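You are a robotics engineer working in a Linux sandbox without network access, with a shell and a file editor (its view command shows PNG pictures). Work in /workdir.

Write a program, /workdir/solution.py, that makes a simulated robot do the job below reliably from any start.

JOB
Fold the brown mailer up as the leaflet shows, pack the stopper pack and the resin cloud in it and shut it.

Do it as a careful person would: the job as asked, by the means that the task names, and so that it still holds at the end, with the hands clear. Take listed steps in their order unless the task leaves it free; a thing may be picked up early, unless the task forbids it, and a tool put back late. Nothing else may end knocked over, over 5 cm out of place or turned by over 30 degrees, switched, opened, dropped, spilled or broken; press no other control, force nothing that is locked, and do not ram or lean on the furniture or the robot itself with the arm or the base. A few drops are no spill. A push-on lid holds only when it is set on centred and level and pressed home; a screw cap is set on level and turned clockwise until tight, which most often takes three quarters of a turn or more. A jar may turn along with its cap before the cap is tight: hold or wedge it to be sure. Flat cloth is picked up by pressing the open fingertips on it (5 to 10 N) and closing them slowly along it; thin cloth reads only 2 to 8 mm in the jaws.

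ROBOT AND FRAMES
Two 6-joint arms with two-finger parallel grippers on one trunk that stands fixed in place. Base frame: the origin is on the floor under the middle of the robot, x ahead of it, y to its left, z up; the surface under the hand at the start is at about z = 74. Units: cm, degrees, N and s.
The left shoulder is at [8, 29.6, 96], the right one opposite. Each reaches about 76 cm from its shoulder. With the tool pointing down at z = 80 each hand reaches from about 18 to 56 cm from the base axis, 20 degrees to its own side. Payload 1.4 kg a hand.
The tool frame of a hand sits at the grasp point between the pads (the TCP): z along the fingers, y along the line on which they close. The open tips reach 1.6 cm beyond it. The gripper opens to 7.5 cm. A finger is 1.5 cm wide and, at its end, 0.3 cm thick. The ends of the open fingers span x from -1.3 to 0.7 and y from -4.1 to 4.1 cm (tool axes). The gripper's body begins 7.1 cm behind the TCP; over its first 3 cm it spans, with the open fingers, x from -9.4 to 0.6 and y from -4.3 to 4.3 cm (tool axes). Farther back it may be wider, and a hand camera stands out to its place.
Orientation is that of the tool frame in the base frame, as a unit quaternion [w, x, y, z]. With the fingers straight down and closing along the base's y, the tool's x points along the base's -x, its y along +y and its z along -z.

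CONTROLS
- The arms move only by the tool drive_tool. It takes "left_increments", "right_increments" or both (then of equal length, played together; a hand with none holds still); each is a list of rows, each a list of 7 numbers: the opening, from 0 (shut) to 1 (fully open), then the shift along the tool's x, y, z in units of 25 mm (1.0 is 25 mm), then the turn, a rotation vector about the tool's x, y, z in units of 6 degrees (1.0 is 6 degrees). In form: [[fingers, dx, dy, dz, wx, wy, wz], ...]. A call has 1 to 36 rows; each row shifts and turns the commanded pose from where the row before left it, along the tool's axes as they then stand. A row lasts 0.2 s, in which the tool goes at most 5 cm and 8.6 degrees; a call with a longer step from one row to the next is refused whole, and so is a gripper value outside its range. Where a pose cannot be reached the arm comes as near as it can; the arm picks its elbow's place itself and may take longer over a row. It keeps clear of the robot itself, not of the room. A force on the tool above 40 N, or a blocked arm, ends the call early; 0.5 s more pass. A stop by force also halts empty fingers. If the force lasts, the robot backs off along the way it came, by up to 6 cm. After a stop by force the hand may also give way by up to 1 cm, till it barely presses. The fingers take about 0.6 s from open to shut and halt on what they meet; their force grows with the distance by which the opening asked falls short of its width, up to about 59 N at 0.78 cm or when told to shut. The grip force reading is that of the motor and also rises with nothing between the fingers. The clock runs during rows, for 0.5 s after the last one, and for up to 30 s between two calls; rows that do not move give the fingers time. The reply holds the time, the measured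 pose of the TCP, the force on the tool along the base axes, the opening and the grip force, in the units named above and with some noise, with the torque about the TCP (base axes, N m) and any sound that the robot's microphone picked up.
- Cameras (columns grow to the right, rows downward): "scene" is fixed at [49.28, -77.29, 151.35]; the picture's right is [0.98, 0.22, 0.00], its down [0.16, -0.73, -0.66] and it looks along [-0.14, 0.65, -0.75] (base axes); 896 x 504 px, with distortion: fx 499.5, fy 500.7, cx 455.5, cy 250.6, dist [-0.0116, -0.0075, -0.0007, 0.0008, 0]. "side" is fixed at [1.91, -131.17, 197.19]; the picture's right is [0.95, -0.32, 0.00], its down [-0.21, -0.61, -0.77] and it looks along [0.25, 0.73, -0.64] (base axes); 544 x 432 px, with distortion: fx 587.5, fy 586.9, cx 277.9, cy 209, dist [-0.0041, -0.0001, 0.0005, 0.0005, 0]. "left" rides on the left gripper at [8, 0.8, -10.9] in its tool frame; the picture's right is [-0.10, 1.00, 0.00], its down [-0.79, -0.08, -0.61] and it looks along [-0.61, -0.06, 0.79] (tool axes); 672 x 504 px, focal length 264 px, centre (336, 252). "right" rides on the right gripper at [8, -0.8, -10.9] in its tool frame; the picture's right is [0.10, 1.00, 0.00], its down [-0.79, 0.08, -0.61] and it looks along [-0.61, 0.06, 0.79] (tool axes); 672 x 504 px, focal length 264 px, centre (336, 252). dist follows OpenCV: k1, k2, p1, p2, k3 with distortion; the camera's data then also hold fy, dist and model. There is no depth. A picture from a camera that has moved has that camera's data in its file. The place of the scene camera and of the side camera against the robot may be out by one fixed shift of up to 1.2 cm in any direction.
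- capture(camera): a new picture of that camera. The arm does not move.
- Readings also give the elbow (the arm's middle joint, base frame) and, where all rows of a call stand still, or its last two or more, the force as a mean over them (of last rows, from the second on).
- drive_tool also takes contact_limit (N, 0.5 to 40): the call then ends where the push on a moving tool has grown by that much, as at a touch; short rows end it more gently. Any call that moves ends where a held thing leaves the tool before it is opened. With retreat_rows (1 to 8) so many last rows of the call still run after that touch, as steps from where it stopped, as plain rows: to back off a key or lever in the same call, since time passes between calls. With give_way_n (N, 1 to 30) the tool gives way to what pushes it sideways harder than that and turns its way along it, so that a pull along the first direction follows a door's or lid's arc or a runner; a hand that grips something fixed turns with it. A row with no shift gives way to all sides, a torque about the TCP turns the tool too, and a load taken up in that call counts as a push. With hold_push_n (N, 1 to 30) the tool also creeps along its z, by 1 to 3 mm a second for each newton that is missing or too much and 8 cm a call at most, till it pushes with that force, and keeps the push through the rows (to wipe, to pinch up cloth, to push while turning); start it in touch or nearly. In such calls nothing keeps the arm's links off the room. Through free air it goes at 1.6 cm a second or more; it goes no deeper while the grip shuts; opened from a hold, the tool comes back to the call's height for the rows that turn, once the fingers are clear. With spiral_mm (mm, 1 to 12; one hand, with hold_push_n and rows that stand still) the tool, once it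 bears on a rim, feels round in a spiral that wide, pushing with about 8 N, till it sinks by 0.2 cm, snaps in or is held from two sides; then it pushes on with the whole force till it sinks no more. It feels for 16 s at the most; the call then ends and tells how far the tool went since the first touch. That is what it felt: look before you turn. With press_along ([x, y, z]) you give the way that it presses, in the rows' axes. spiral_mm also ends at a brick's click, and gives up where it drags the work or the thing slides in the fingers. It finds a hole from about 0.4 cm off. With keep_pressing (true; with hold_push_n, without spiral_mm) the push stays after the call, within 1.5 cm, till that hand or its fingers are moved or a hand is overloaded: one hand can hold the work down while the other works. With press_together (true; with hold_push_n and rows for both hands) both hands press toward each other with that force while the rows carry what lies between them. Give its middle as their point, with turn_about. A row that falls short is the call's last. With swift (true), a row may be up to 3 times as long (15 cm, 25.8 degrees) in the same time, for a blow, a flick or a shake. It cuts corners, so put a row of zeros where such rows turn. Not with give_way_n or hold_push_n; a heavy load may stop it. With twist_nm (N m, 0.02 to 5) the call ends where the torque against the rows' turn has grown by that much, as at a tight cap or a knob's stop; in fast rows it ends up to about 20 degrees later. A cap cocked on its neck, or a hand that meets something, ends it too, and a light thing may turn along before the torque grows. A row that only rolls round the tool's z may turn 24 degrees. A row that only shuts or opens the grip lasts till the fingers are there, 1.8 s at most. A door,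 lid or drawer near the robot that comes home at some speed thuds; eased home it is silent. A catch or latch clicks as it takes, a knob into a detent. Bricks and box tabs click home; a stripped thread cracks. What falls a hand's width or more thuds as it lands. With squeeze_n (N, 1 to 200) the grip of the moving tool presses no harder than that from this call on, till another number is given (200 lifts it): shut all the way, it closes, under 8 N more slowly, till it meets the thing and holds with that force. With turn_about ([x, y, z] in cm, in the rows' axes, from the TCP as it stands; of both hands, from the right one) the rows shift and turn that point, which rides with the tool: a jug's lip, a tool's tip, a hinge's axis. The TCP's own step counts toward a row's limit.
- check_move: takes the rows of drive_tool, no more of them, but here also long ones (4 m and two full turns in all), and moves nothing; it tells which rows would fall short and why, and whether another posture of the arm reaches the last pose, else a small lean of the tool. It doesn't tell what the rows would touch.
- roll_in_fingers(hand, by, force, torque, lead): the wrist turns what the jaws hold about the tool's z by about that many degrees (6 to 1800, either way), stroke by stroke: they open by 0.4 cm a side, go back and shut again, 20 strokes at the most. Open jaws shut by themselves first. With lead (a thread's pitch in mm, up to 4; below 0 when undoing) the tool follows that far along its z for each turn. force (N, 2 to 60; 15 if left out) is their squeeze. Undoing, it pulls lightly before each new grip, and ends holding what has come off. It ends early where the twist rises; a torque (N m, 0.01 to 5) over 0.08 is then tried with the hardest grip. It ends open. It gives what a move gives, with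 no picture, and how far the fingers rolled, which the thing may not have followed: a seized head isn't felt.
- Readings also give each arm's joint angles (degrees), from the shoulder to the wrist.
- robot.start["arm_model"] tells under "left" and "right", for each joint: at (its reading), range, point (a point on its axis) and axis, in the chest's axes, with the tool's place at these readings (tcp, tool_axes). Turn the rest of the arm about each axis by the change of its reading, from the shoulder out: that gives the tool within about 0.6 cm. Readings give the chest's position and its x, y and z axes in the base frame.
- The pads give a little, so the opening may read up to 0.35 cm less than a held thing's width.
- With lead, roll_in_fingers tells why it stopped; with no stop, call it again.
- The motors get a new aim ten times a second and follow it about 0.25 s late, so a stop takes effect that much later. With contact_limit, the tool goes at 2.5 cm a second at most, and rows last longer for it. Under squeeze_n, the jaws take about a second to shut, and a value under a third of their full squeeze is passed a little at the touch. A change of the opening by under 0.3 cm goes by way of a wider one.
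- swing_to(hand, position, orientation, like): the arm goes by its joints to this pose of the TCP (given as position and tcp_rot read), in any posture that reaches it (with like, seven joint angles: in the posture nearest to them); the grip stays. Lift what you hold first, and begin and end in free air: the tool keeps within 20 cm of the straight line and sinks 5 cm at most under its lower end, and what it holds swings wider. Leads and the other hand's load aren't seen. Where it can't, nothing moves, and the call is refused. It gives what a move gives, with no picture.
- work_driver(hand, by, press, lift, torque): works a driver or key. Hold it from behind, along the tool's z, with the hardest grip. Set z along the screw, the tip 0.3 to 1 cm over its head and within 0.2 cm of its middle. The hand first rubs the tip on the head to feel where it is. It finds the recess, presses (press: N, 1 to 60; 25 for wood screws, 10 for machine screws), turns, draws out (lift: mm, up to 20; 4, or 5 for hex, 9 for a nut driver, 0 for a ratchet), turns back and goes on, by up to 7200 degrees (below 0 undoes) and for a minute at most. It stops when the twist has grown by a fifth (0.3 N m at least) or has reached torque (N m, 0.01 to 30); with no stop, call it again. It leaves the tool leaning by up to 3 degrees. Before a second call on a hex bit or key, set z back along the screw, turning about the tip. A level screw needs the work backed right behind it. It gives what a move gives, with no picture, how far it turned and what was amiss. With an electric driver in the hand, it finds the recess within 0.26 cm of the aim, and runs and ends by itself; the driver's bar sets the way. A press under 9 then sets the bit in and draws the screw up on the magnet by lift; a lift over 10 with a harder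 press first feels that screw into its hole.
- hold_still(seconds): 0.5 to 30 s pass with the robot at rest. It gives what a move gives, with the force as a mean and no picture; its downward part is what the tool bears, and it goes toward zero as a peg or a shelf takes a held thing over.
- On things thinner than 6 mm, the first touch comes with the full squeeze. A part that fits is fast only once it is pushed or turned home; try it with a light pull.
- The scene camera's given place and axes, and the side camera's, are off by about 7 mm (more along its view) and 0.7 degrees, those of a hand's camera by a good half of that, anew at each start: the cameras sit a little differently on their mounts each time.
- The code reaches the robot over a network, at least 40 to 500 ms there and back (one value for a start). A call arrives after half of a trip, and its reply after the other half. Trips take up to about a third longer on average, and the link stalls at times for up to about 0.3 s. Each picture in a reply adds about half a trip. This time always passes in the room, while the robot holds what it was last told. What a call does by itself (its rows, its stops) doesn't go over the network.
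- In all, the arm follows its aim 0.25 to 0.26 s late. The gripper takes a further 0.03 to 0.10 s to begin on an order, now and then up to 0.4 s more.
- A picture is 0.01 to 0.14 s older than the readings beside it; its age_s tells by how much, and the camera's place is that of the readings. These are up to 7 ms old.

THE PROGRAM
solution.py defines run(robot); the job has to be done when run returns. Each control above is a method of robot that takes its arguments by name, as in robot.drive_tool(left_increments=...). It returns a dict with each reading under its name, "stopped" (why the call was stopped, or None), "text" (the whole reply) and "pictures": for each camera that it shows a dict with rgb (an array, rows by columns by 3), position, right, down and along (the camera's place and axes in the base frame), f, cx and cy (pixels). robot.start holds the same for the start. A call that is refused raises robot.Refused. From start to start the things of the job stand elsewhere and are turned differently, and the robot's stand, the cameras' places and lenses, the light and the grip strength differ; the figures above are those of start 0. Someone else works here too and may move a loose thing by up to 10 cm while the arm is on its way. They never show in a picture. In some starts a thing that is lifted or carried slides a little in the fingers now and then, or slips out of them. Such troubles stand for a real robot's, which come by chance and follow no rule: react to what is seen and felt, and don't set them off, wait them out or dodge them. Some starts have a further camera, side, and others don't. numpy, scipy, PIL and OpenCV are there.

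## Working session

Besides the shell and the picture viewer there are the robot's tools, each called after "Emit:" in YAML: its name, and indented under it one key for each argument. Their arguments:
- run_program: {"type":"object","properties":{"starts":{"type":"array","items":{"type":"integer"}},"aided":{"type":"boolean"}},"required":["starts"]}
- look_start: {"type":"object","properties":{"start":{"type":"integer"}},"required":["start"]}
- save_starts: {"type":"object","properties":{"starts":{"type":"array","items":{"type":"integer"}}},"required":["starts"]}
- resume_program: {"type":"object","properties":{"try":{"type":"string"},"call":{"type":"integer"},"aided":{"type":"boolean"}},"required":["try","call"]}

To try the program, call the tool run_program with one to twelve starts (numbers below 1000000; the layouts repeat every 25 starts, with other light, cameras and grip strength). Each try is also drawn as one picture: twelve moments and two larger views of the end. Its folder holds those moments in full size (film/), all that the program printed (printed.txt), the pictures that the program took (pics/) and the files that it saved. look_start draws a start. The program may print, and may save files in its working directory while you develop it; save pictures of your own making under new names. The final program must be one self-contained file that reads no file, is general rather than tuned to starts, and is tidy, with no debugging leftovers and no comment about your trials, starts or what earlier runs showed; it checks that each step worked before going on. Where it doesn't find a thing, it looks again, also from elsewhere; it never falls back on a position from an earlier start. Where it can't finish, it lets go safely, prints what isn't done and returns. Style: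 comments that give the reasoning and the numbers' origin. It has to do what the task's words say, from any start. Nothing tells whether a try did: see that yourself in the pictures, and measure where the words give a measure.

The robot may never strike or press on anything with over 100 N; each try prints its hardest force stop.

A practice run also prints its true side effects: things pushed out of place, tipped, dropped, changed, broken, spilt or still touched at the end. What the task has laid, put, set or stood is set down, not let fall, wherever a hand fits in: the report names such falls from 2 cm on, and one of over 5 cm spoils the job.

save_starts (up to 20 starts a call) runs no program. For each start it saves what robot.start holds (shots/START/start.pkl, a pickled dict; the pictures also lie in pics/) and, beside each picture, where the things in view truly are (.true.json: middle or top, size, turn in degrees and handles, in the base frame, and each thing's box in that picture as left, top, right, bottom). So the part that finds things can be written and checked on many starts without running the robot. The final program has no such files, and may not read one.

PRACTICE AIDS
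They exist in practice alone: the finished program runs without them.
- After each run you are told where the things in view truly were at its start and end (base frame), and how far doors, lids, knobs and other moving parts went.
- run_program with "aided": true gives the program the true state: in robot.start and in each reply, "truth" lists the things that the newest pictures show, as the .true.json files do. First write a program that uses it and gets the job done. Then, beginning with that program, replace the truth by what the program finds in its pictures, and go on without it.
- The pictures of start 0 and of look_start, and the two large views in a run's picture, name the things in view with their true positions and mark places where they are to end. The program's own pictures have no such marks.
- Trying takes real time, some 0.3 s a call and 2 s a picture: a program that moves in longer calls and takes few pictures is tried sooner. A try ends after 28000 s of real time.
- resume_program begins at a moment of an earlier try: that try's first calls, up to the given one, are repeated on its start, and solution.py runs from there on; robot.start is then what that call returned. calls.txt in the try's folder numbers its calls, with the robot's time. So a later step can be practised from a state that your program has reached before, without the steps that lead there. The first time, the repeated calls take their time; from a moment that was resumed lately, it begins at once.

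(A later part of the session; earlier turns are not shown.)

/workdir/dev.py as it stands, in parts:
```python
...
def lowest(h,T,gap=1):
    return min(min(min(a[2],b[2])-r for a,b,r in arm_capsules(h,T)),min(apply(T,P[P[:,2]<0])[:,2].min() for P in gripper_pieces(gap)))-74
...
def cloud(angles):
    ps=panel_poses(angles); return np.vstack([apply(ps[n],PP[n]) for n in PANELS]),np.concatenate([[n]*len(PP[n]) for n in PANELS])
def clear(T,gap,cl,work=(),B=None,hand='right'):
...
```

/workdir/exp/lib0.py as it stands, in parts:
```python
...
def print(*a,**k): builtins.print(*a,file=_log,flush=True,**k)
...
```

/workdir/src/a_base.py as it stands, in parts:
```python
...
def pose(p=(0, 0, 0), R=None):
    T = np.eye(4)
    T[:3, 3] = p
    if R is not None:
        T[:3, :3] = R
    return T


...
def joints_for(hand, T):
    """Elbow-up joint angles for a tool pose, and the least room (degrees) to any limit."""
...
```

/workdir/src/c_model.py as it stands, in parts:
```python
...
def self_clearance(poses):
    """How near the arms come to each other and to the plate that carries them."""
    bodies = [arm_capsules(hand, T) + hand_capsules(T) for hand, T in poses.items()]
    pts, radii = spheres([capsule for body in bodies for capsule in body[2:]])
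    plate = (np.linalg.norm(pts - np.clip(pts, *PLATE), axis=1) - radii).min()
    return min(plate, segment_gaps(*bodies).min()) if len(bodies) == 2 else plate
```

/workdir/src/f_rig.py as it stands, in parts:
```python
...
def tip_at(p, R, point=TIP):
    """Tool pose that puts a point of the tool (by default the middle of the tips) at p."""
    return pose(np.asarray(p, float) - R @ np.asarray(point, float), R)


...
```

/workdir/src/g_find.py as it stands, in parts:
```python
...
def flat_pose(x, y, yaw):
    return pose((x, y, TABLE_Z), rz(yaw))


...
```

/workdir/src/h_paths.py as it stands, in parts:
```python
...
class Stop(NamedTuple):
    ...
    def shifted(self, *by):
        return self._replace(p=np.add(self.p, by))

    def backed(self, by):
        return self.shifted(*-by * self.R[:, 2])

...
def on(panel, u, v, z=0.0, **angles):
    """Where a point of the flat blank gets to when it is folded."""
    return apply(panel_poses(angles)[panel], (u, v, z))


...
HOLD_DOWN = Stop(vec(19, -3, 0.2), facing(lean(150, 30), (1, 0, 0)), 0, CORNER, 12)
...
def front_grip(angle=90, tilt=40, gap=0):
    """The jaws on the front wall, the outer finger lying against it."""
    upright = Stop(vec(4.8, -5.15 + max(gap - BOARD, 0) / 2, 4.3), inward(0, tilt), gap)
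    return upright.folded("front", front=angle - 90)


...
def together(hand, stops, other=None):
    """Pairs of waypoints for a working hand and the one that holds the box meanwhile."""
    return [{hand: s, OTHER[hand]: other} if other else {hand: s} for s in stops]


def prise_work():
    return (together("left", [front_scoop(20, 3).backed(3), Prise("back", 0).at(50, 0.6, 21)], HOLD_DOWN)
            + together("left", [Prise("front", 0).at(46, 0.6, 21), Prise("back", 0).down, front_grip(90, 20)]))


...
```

Emit:
run_program:
  starts: [13]
  aided: true

```text
start 13: the program ran to its end; ended at 223 s after 136 calls; force stops 0; side effects: none; picture: runs/059_start13/film.png
truly, at the start (base frame, cm): brown mailer middle [47.3, -7.7, 74.1], turned -101.0 degrees; stopper pack middle [42.9, -22.7, 75.3], turned -6.0 degrees; brown mailer inside top [47.7, -7.7, 74.3], turned -101.0 degrees; resin cloud middle [70.4, 22.3, 74.9], turned 56.0 degrees; brown mailer right front ear middle [37.2, -16.7, 74.2], turned to -0.0 degrees (shut 90.0, open 0.0); brown mailer left front ear middle [41.3, 4.4, 74.1], turned to -0.0 degrees (shut 90.0, open 0.0); brown mailer right wall top middle [44.3, -22.9, 74.1], turned to 0.0 degrees (shut 90.0, open 0.0); brown mailer right inner wall middle [43.6, -26.2, 74.1], turned to 0.0 degrees (shut 90.0, open 0.0); brown mailer right outer wall middle [45.0, -19.4, 74.1], turned to -0.0 degrees (shut 90.0, open 0.0); brown mailer front wall middle [39.2, -6.1, 74.2], turned to -0.0 degrees (shut 90.0, open 0.0); brown mailer left wall top middle [50.2, 7.5, 74.1], turned to 0.0 degrees (shut 90.0, open 0.0); brown mailer left outer wall middle [49.6, 4.1, 74.1], turned to -0.0 degrees (shut 90.0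, open 0.0); brown mailer left inner wall middle [50.9, 10.9, 74.1], turned to 0.0 degrees (shut 90.0, open 0.0); brown mailer right back ear middle [53.2, -19.8, 74.2], turned to -0.0 degrees (shut 90.0, open 0.0); brown mailer back wall middle [55.4, -9.3, 74.1], turned to -0.0 degrees (shut 90.0, open 0.0); brown mailer left back ear middle [57.3, 1.3, 74.1], turned to 0.0 degrees (shut 90.0, open 0.0)
truly, at the end (base frame, cm): brown mailer middle [44.6, 5.5, 74.2], turned -60.0 degrees; stopper pack middle [57.8, -35.4, 75.0], turned -6.0 degrees; brown mailer inside top [44.9, 5.7, 74.3], turned -60.0 degrees; resin cloud middle [66.3, 34.6, 74.9], turned 4.0 degrees; brown mailer left inner wall middle [35.2, 21.9, 74.2], turned to 0.1 degrees (shut 90.0, open 0.0); brown mailer left wall top middle [36.9, 19.0, 74.2], turned to 0.3 degrees (shut 90.0, open 0.0); brown mailer left outer wall middle [38.6, 16.0, 74.2], turned to 0.0 degrees (shut 90.0, open 0.0); brown mailer left front ear middle [32.2, 10.8, 74.2], turned to 0.1 degrees (shut 90.0, open 0.0); brown mailer left back ear middle [46.3, 18.9, 74.2], turned to 0.1 degrees (shut 90.0, open 0.0); brown mailer right front ear middle [42.8, -7.8, 74.2], turned to 0.1 degrees (shut 90.0, open 0.0); brown mailer front wall middle [37.4, 1.4, 74.2], turned to 0.1 degrees (shut 90.0, open 0.0); brown mailer left lid wing middle [53.9, 22.4, 74.2], turned to 0.0 degrees (shut 90.0, open 0.0); brown mailer back wall middle [51.8, 9.7, 74.2], turned to -0.0 degrees (shut 90.0, open 0.0); brown mailer right inner wall middle [53.9, -10.9, 74.2], turned to 0.0 degrees (shut 90.0, open 0.0); brown mailer right wall top middle [52.2, -7.9, 74.2], turned to 0.0 degrees (shut 90.0, open 0.0); brown mailer right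 outer wall middle [50.5, -4.9, 74.2], turned to 0.0 degrees (shut 90.0, open 0.0)
truly, parts that move: brown mailer right front ear turns from 90 (shut) to 0 (open) degrees: -0 at the start, -0 to 0.1 on the way, 0.1 at the end; brown mailer left front ear turns from 90 (shut) to 0 (open) degrees: -0 at the start, -0 to 0.1 on the way, 0.1 at the end; brown mailer right wall top turns from 90 (shut) to 0 (open) degrees: 0 at the start, 0 to 0 on the way, 0 at the end; brown mailer right inner wall turns from 90 (shut) to 0 (open) degrees: 0 at the start, 0 to 0 on the way, 0 at the end; brown mailer right outer wall turns from 90 (shut) to 0 (open) degrees: -0 at the start, -0 to -0 on the way, 0 at the end; brown mailer front wall turns from 90 (shut) to 0 (open) degrees: -0 at the start, -0 to 0.1 on the way, 0.1 at the end; brown mailer left wall top turns from 90 (shut) to 0 (open) degrees: 0 at the start, 0 to 0.3 on the way, 0.3 at the end; brown mailer left outer wall turns from 90 (shut) to 0 (open) degrees: -0 at the start, -0 to -0 on the way, 0 at the end
```

```bash
cd /workdir; ./lg
```

```text
SURVEY edge -1 37 [4, 4] [-0.01 0.02] [0.05 0.05] [0.01 0.03]
35 STATE 47.1 -8.0 -101 err 0.3 -0.1 -0 m 230/235
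35 item stopper pack [42.7 -22.8] 0 err [-0.22 -0.09] -1
35 item resin cloud [70.4 21.9] 0 err [-0.02 -0.45] 4
CHECKPOINT survey call 35 clock 47.9
spot [47. -8. -101.] -> [44. 6. -55.] 4 -81
spot [47. -8. -101.] -> [46. 0. -70.] 17 -106
spot [47. -8. -101.] -> [47. -8. -101.] 18 18
spot [47. -8. -101.] -> [46. -8. -100.] 18 17
grip stopper pack (18, 'right', 180, 35)
38 item stopper pack [42.9 -23. ] 0.03 err [0.04 -0.33] -1
49 item stopper pack [57.6 -36. ] 0.02 err [-0.24 -0.6 ] 0
grip resin cloud (np.float64(-35.99509928429595), 'left', 0, 50)
52 item resin cloud [70.1 22. ] 0.11 err [-0.31 -0.34] -1
grip resin cloud (18, 'left', 0, 35)
58 item resin cloud [60.2 22.8] 0.09 err [-0.07 -0.7 ] 1
69 item resin cloud [66.4 34.4] 0.11 err [0.08 -0.25] 0
CHECKPOINT clear call 70 clock 112.4
spot [47. -8. -101.] -> [44. 6. -55.] 4 -81
72 STATE 47.1 -8.0 -102 err 0.4 -0.2 -1 m 242/259
78 STATE 44.9 4.0 -69 err 0.2 -0.2 0 m 259/291
79 STATE 44.9 4.2 -69 err 0.1 -0.1 -0 m 293/311
spot [45. 4. -69.] -> [44. 6. -55.] 4 -17
81 STATE 44.9 4.3 -69 err -0.0 -0.1 0 m 242/271
86 STATE 44.3 5.3 -62 err -0.1 -0.2 -0 m 272/293
87 STATE 44.4 5.2 -62 err -0.0 -0.2 -0 m 277/301
spot [44. 5. -62.] -> [44. 6. -55.] 4 -14
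89 STATE 44.3 5.3 -62 err -0.1 -0.1 -0 m 231/260
94 STATE 44.3 5.4 -62 err -0.2 -0.1 0 m 268/292
95 STATE 44.3 5.4 -62 err -0.2 -0.1 0 m 291/314
spot [44. 5. -62.] -> [44. 6. -55.] 4 -14
97 STATE 44.3 5.4 -62 err -0.2 -0.2 0 m 235/263
102 STATE 44.2 5.5 -61 err -0.1 -0.3 -0 m 270/291
103 STATE 44.3 5.5 -61 err -0.1 -0.2 -0 m 288/312
spot [44. 5. -61.] -> [44. 6. -55.] 4 -11
105 STATE 44.3 5.5 -61 err -0.1 -0.2 -0 m 241/261
110 STATE 44.2 5.5 -61 err -0.1 -0.3 -0 m 269/288
111 STATE 44.2 5.5 -61 err -0.2 -0.3 0 m 290/311
spot [44. 6. -61.] -> [44. 6. -55.] 4 -9
113 STATE 44.2 5.5 -61 err -0.1 -0.3 -0 m 240/261
118 STATE 44.2 5.6 -61 err -0.2 -0.3 0 m 267/289
119 STATE 44.2 5.6 -61 err -0.2 -0.3 0 m 294/314
spot [44. 6. -61.] -> [44. 6. -55.] 4 -8
121 STATE 44.2 5.6 -61 err -0.2 -0.3 0 m 238/261
126 STATE 44.2 5.6 -61 err -0.3 -0.3 0 m 271/287
127 STATE 44.2 5.6 -61 err -0.3 -0.3 0 m 296/313
spot [44. 6. -61.] -> [44. 6. -55.] 4 -8
129 STATE 44.3 5.7 -61 err -0.3 -0.2 0 m 245/262
134 STATE 44.2 5.7 -60 err -0.4 -0.2 -0 m 272/285
135 STATE 44.2 5.7 -60 err -0.3 -0.3 -0 m 291/314
CHECKPOINT slide call 136 clock 223.2
```

```bash
cd /workdir && cat >> dev.py <<'EOF'
def log(*a): print(*a)
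def wmap(work,yaws,xs=(40,44,48,52),ys=(-6,0,6,12,18,24)):
    def one(x,y,a):
        P=[{h:s.pose(h,flat_pose(x,y,a)) for h,s in w.items()} for w in work]
        r=min(joints_for(h,T)[1] for p in P for h,T in p.items()); c=4*min(self_clearance(p) for p in P)
        return f'{max(r,-99):4.0f}' if r<c or c>18 else f'{"c%d"%c:>4}'
    for x in xs: print(f'{x} '+' | '.join(''.join(one(x,y,a) for y in ys) for a in yaws))
EOF
cat > t.py <<'EOF'
from dev import *
for w in prise_work():
    print({h:joints_for(h,s.pose(h,flat_pose(44,6,-55)))[0].round() for h,s in w.items()}); wmap([w],(-80,-65,-50,-35),(36,40,44,48))
EOF
python3 t.py; ./lg runs/033_start15 | cut -c1-150 | tail -18;  ./lg runs/032_start15 | cut -c1-150 | tail -12
```

```text
{'left': array([-66.,  34.,  33.,   6.,  46.,   5.]), 'right': array([  16.,   55.,  -10.,   41.,   27., -110.])}
36 c-13c-13c-13c-13c-13 -99 | c-13c-13c-13c-13c-13c-13 |  -14c-13c-13c-13c-13c-13 |  -27 -18c-10 c-9 c-8  -7
40  c-5 c-5 c-5 c-5  -8 -15 |  c-7 c-7 c-7 c-7 c-7 c-7 |  -14 c-7 c-7 c-7 c-7 c-7 |  -27 -19 -12 c-7 -10 -28
44   c0  c0  c0  c0  -1  -6 |   c0  c0  c0  c0  c0  c0 |  -14  -6   3  c2  c2  -5 |  -28 -20 -13 -18 -32 -49
48  c15 c15 c15 c14   7   3 |    1  10 c15 c15 c15   8 |  -14  -6   1   3 -10 -26 |  -27 -26 -32 -41 -54 -70
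{'left': array([-39.,  44.,  25.,   5.,  37.,  20.]), 'right': array([  16.,   55.,  -10.,   41.,   27., -110.])}
36   19  33  34 c17 c13 c11 |    1  13  24  28 c16 c11 |  -14  -3   6  c9 c10 c10 |  -27 -18 -10  -2  c0  -7
40   19  31  40  31  25  22 |    1  12  22  31  27  22 |  -14  -5   4  12  19  17 |  -27 -19 -12  -5 -10 -28
44   19  30  39  40  34  32 |    1  11  20  28  35  31 |  -14  -6   3  10  13  -5 |  -28 -20 -13 -18 -32 -49
48   19  29  37  45  44  40 |    1  10  18  26  33  16 |  -14  -6   1   3 -10 -26 |  -27 -26 -32 -41 -54 -70
{'left': array([-26.,  79., -48.,  84., -34.,  42.])}
36  -15   1   9  13  15  16 |    6  16  19  20  20  19 |   26  33  33  32  29  26 |   47  51  51  47  41  35
40  -28 -18  -4   3   6   7 |  -14   0   8  11  12  11 |    5  22  23  23  21  18 |   26  43  42  38  33  28
44  -48 -27 -22 -13  -6  -3 |  -35 -16 -15  -2   1   1 |  -17  -1  10  12  11   9 |    5  21  31  28  24  19
48  -68 -48 -32 -25 -25 -26 |  -55 -38 -23 -20 -21 -18 |  -39 -22  -9 -10  -4  -5 |  -18  -3   9  16  13   9
{'left': array([-19.,  52.,  -9.,  49.,  -3.,  36.])}
36   32  39  44  47  45  36 |   39  45  49  51  52  48 |   45  50  54  56  56  56 |   51  55  57  52  50  51
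40   14  32  37  40  42  37 |   31  38  43  45  46  46 |   39  44  48  50  51  50 |   45  50  53  55  55  54
44   -7  11  25  32  34  35 |   10  27  35  38  39  39 |   28  38  42  44  45  44 |   39  44  47  49  50  49
48  -27 -11   2  12  17  19 |  -10   6  18  27  31  31 |    7  23  34  36  37  37 |   23  37  40  43  43  42
{'left': array([-36.,  28.,  24.,  20.,  -7.,  18.])}
36   65  54  45  38  34  34 |   67  55  44  36  30  29 |  c10 c10 c10 c10 c10 c10 |   c2  c2  c2  c2  c2  c2
40   61  63  53  47  43  39 |   63  62  52  44  40  38 |   62  65  53  44  38  35 |   58  66  57  47  39  35
44   56  60  61  57  50  39 |   59  64  61  54  49  48 |   59  65  62  53  47  45 |   52  63  65  55  48  44
48   49  54  56  56  49  39 |   50  59  62  63  60  58 |   46  60  65  63  58  55 |   37  58  64  65  58  54
86 l [-10.07 4.18 -0.71] e [-0.69 2.22 2.56] F [-2 -3 15] g 4.94 | 0.1 [43.1, 12.4, 74.2] -66.0 0 back=4 | 0.0 [43.1, 12.4, 74.2] -66.0 0
90 l [-13.17 4.14 1.74] e [-0.17 -0.11 -0.13] F [4 2 -2] g 7.12
91 l [-13.01 2.31 7.85] e [-0.01 -0.14 0.01] F [-2 -3 0] g 7.12
92 fit left 247 268 back=3 backEL=-4 front=19 frontEL=-2 | [43.1, 12.4, 74.2] -66.0 0
93 l [-10.07 4.3 5.99] e [-0.07 0.05 -0.01] F [-4 -6 0] g 7.12
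94 fit left 188 199 back=2 backEL=-4 front=19 frontEL=-2
95 l [-10.01 4.17 1.56] e [-0.01 -0.08 0.07] F [-3 -4 2] g 7.12
96 fit left 183 198 back=2 backEL=-4 front=18 frontEL=-2
97 l [-10.08 4.18 -0. ] e [-0.27 0.57 0.72] F [2 2 17] g 7.1
98 l [-10.05 4.53 -0.06] e [-0.24 0.91 0.65] F [0 1 14] g 6.22 | (54, 10.3) [43.2, 12.4, 74.2] -67.0 0
100 l [-9.92 4.51 -0.44] e [-0.53 2.56 2.83] F [-1 -2 19] g 5.61 | 10.7 [43.0, 12.4, 74.2] -66.0 0 back=59 | 10.7 [43.0, 12.4, 74.2] -66.0 0
104 l [-13.05 4.19 1.75] e [-0.05 -0.06 -0.12] F [4 2 -3] g 7.12
105 l [-13.07 2.36 7.88] e [-0.07 -0.1 0.05] F [-1 -2 0] g 7.12
106 fit left 230 250 back=24 backEL=-2 front=18 frontEL=-2 lid=1 | [43.0, 12.4, 74.2] -66.0 0 back=25
CHECKPOINT pb call 106 clock 167.0
!! unreachable 107 left -5.8 [20. 71. -40. 94. -55. 52.]
107 l [-15.5 8.68 7.53] e [-0.99 -0.35 3.22] F [0 1 0] g 4.51
107 >> left hand out of reach, approached as far as the arm can: row 11 (row 11: joint 4 at its end (1 is at the shoulder); short by 0.5 cm and 4.0 de
81 l [-10.12 4.06 0. ] e [-0.31 0.44 0.71] F [-1 -4 15] g 7.22
82 l [-10.03 4.48 -0.07] e [-0.22 0.86 0.64] F [0 0 14] g 6.28 | (54, 10.0) [43.1, 12.4, 74.2] -66.0 0
84 r [19.07 -2.97 1.71] e [0.07 0.03 0.31] F [0 0 2] g 0.0
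85 r [19.14 -3.45 -0.39] e [-0.55 1.58 1.39] F [0 -5 18] g 0.0
86 l [-9.97 4.15 -0.65] e [-0.5 1.87 2.15] F [0 0 12] g 4.91 | 0.0 [43.1, 12.4, 74.2] -66.0 0 back=4 | 0.1 [43.1, 12.4, 74.2] -66.0 0
90 l [-13.14 4.15 1.79] e [-0.14 -0.1 -0.09] F [4 3 -2] g 7.06
91 l [-13. 2.38 7.9 ] e [0. -0.07 0.07] F [-2 -4 0] g 7.06
92 fit left 253 270 back=3 backEL=-4 front=19 frontEL=-2 | [43.1, 12.4, 74.2] -66.0 0
CHECKPOINT pb call 92 clock 145.3
!! unreachable 93 left -38.4 [20. 97. -76. 126. -56. 54.]
93 l [-14.59 8.14 6.43] e [-0.07 -2.15 3.83] F [1 11 -3] g 5.44
93 >> left hand out of reach, approached as far as the arm can: row 9 (row 9: joint 4 at its end (1 is at the shoulder); short by 0.5 cm and 6.0 degre
```

```bash
cd /workdir && sed -i 's/^HOLD_DOWN = .*/HOLD_DOWN = Stop(vec(19.5, -1.5, 0.2), forward(28), 0, CORNER, 12)/' src/h_paths.py && cat > t.py <<'EOF'
from dev import *
Y=(-80,-65,-50,-35);X=(40,44,48)
wmap([{'right':HOLD_DOWN}],Y,X)
for t in (30,40):
    print(t); s=front_grip(45,t,3).shifted(*on("front", 0, -11.4, front=20) - on("front", 0, -11.4, front=45))
    wmap(together('left',[s.backed(3),s],HOLD_DOWN),Y,X); print(lowest('left',s.pose('left',flat_pose(44,10,-60)),3),clear(tip_at(s.p,s.R),3,cloud({'front':20,'back':25}),('front','front_earR')))
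for t in (20,30,40):
    print('over',t); s=front_grip(143,t); wmap([{'left':s}],Y,X); print(clear(tip_at(s.p,s.R),.3,cloud({'front':143,'back':30}),('front','front_earR'),flat_pose(44,-10,-120)))
EOF
python3 t.py
```

```text
40   43  46  52  61  73  61 |   57  60  66  73  64  41 |   74  72  69  53  34  12 |   53  46  35  20   1 -21
44   53  56  62  71  69  45 |   69  72  72  64  45  23 |   61  56  46  32  14  -7 |   29  23  12  -2 -20 -40
48   65  68  74  69  50  27 |   69  66  56  42  25   3 |   37  32  23  10  -7 -27 |    5  -1 -11 -24 -41 -60
30
40  c-8 c-8 c-8 c-8 -26 -18 | c-12c-12c-12c-12c-12 -34 |  c-9 c-9 c-9 c-9 c-9 c-9 |  c-7 c-7 c-7 c-7 c-7 -21
44   c0  c0  c0  c0  -5  -6 |  c-4 c-4 c-4 c-4 c-4  -7 |  c-1 c-1 c-1 c-1 c-1  -7 |   c1  c1  c1  -2 -20 -40
48  c14 c12  c9  c7   4   3 |  c10 c10 c10  c9  c5   2 |  c13 c13 c13  10  -7 -27 |   c2  -1 -11 -24 -41 -60
1.440743296620326 (np.float64(1.4), 'f+1:table')
40
40 c-12c-12c-12 -29 -48c-12 | c-13c-13c-13c-13 -39 -99 | c-13c-13c-13c-13c-13 -17 | c-12c-12c-12c-12c-12 -21
44  c-1 c-3 c-5 c-5  -5  -1 |  c-7 c-7 c-7 c-7 -12 -28 |  c-8 c-8 c-8 c-8 c-8 c-8 |  c-2 c-2 c-2 c-2 -20 -40
48   c7  c5  c3  c2  c3   7 |   c7  c5  c3  c0 c-2 c-2 |   c7  c7  c7  c5  -7 -27 |    5  -1 -11 -24 -41 -60
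1.1963508846552173 (np.float64(1.2), 'f+1:table')
over 20
40  -20 -23 -18 -15 -16 -19 |   14  13   9   5  -1  -6 |   33  33  34  27  17   8 |   37  34  33  33  35  26
44  -42 -29 -28 -31 -34 -36 |   -9  -9  -6  -9 -14 -21 |   30  33  26  17   8  -1 |   36  34  33  33  33  20
48  -64 -52 -43 -37 -35 -36 |  -32 -23 -20 -25 -29 -32 |    6  13  13   5  -4 -16 |   35  33  32  33  25  13
(np.float64(-1.2), 'arm2:lid')
over 30
40  -11  -3  -4  -7 -12 -17 |   29  30  24  15   6  -2 |   32  30  29  31  28  16 |   42  37  32  30  30  33
44  -23 -19 -25 -29 -33 -36 |   17  20  12   4  -4 -13 |   31  30  30  31  21   9 |   40  35  32  30  30  32
48  -46 -37 -31 -30 -33 -36 |   -7  -5  -8 -16 -26 -30 |   31  30  30  25  12  -1 |   38  35  31  30  30  29
(np.float64(-0.9), 'arm2:tuck')
over 40
40   23  15   7  -1  -7 -15 |   26  25  27  26  13   2 |   34  30  26  26  28  23 |   42  40  34  28  26  27
44   -3  -4  -9 -15 -24 -36 |   26  25  27  17   5  -7 |   33  29  26  26  28  18 |   46  39  33  28  26  26
48  -26 -20 -22 -28 -33 -36 |   23  25  19   5  -8 -26 |   31  28  26  26  27  11 |   44  38  33  28  26  26
(np.float64(-0.5), 'arm2:wingR')
```

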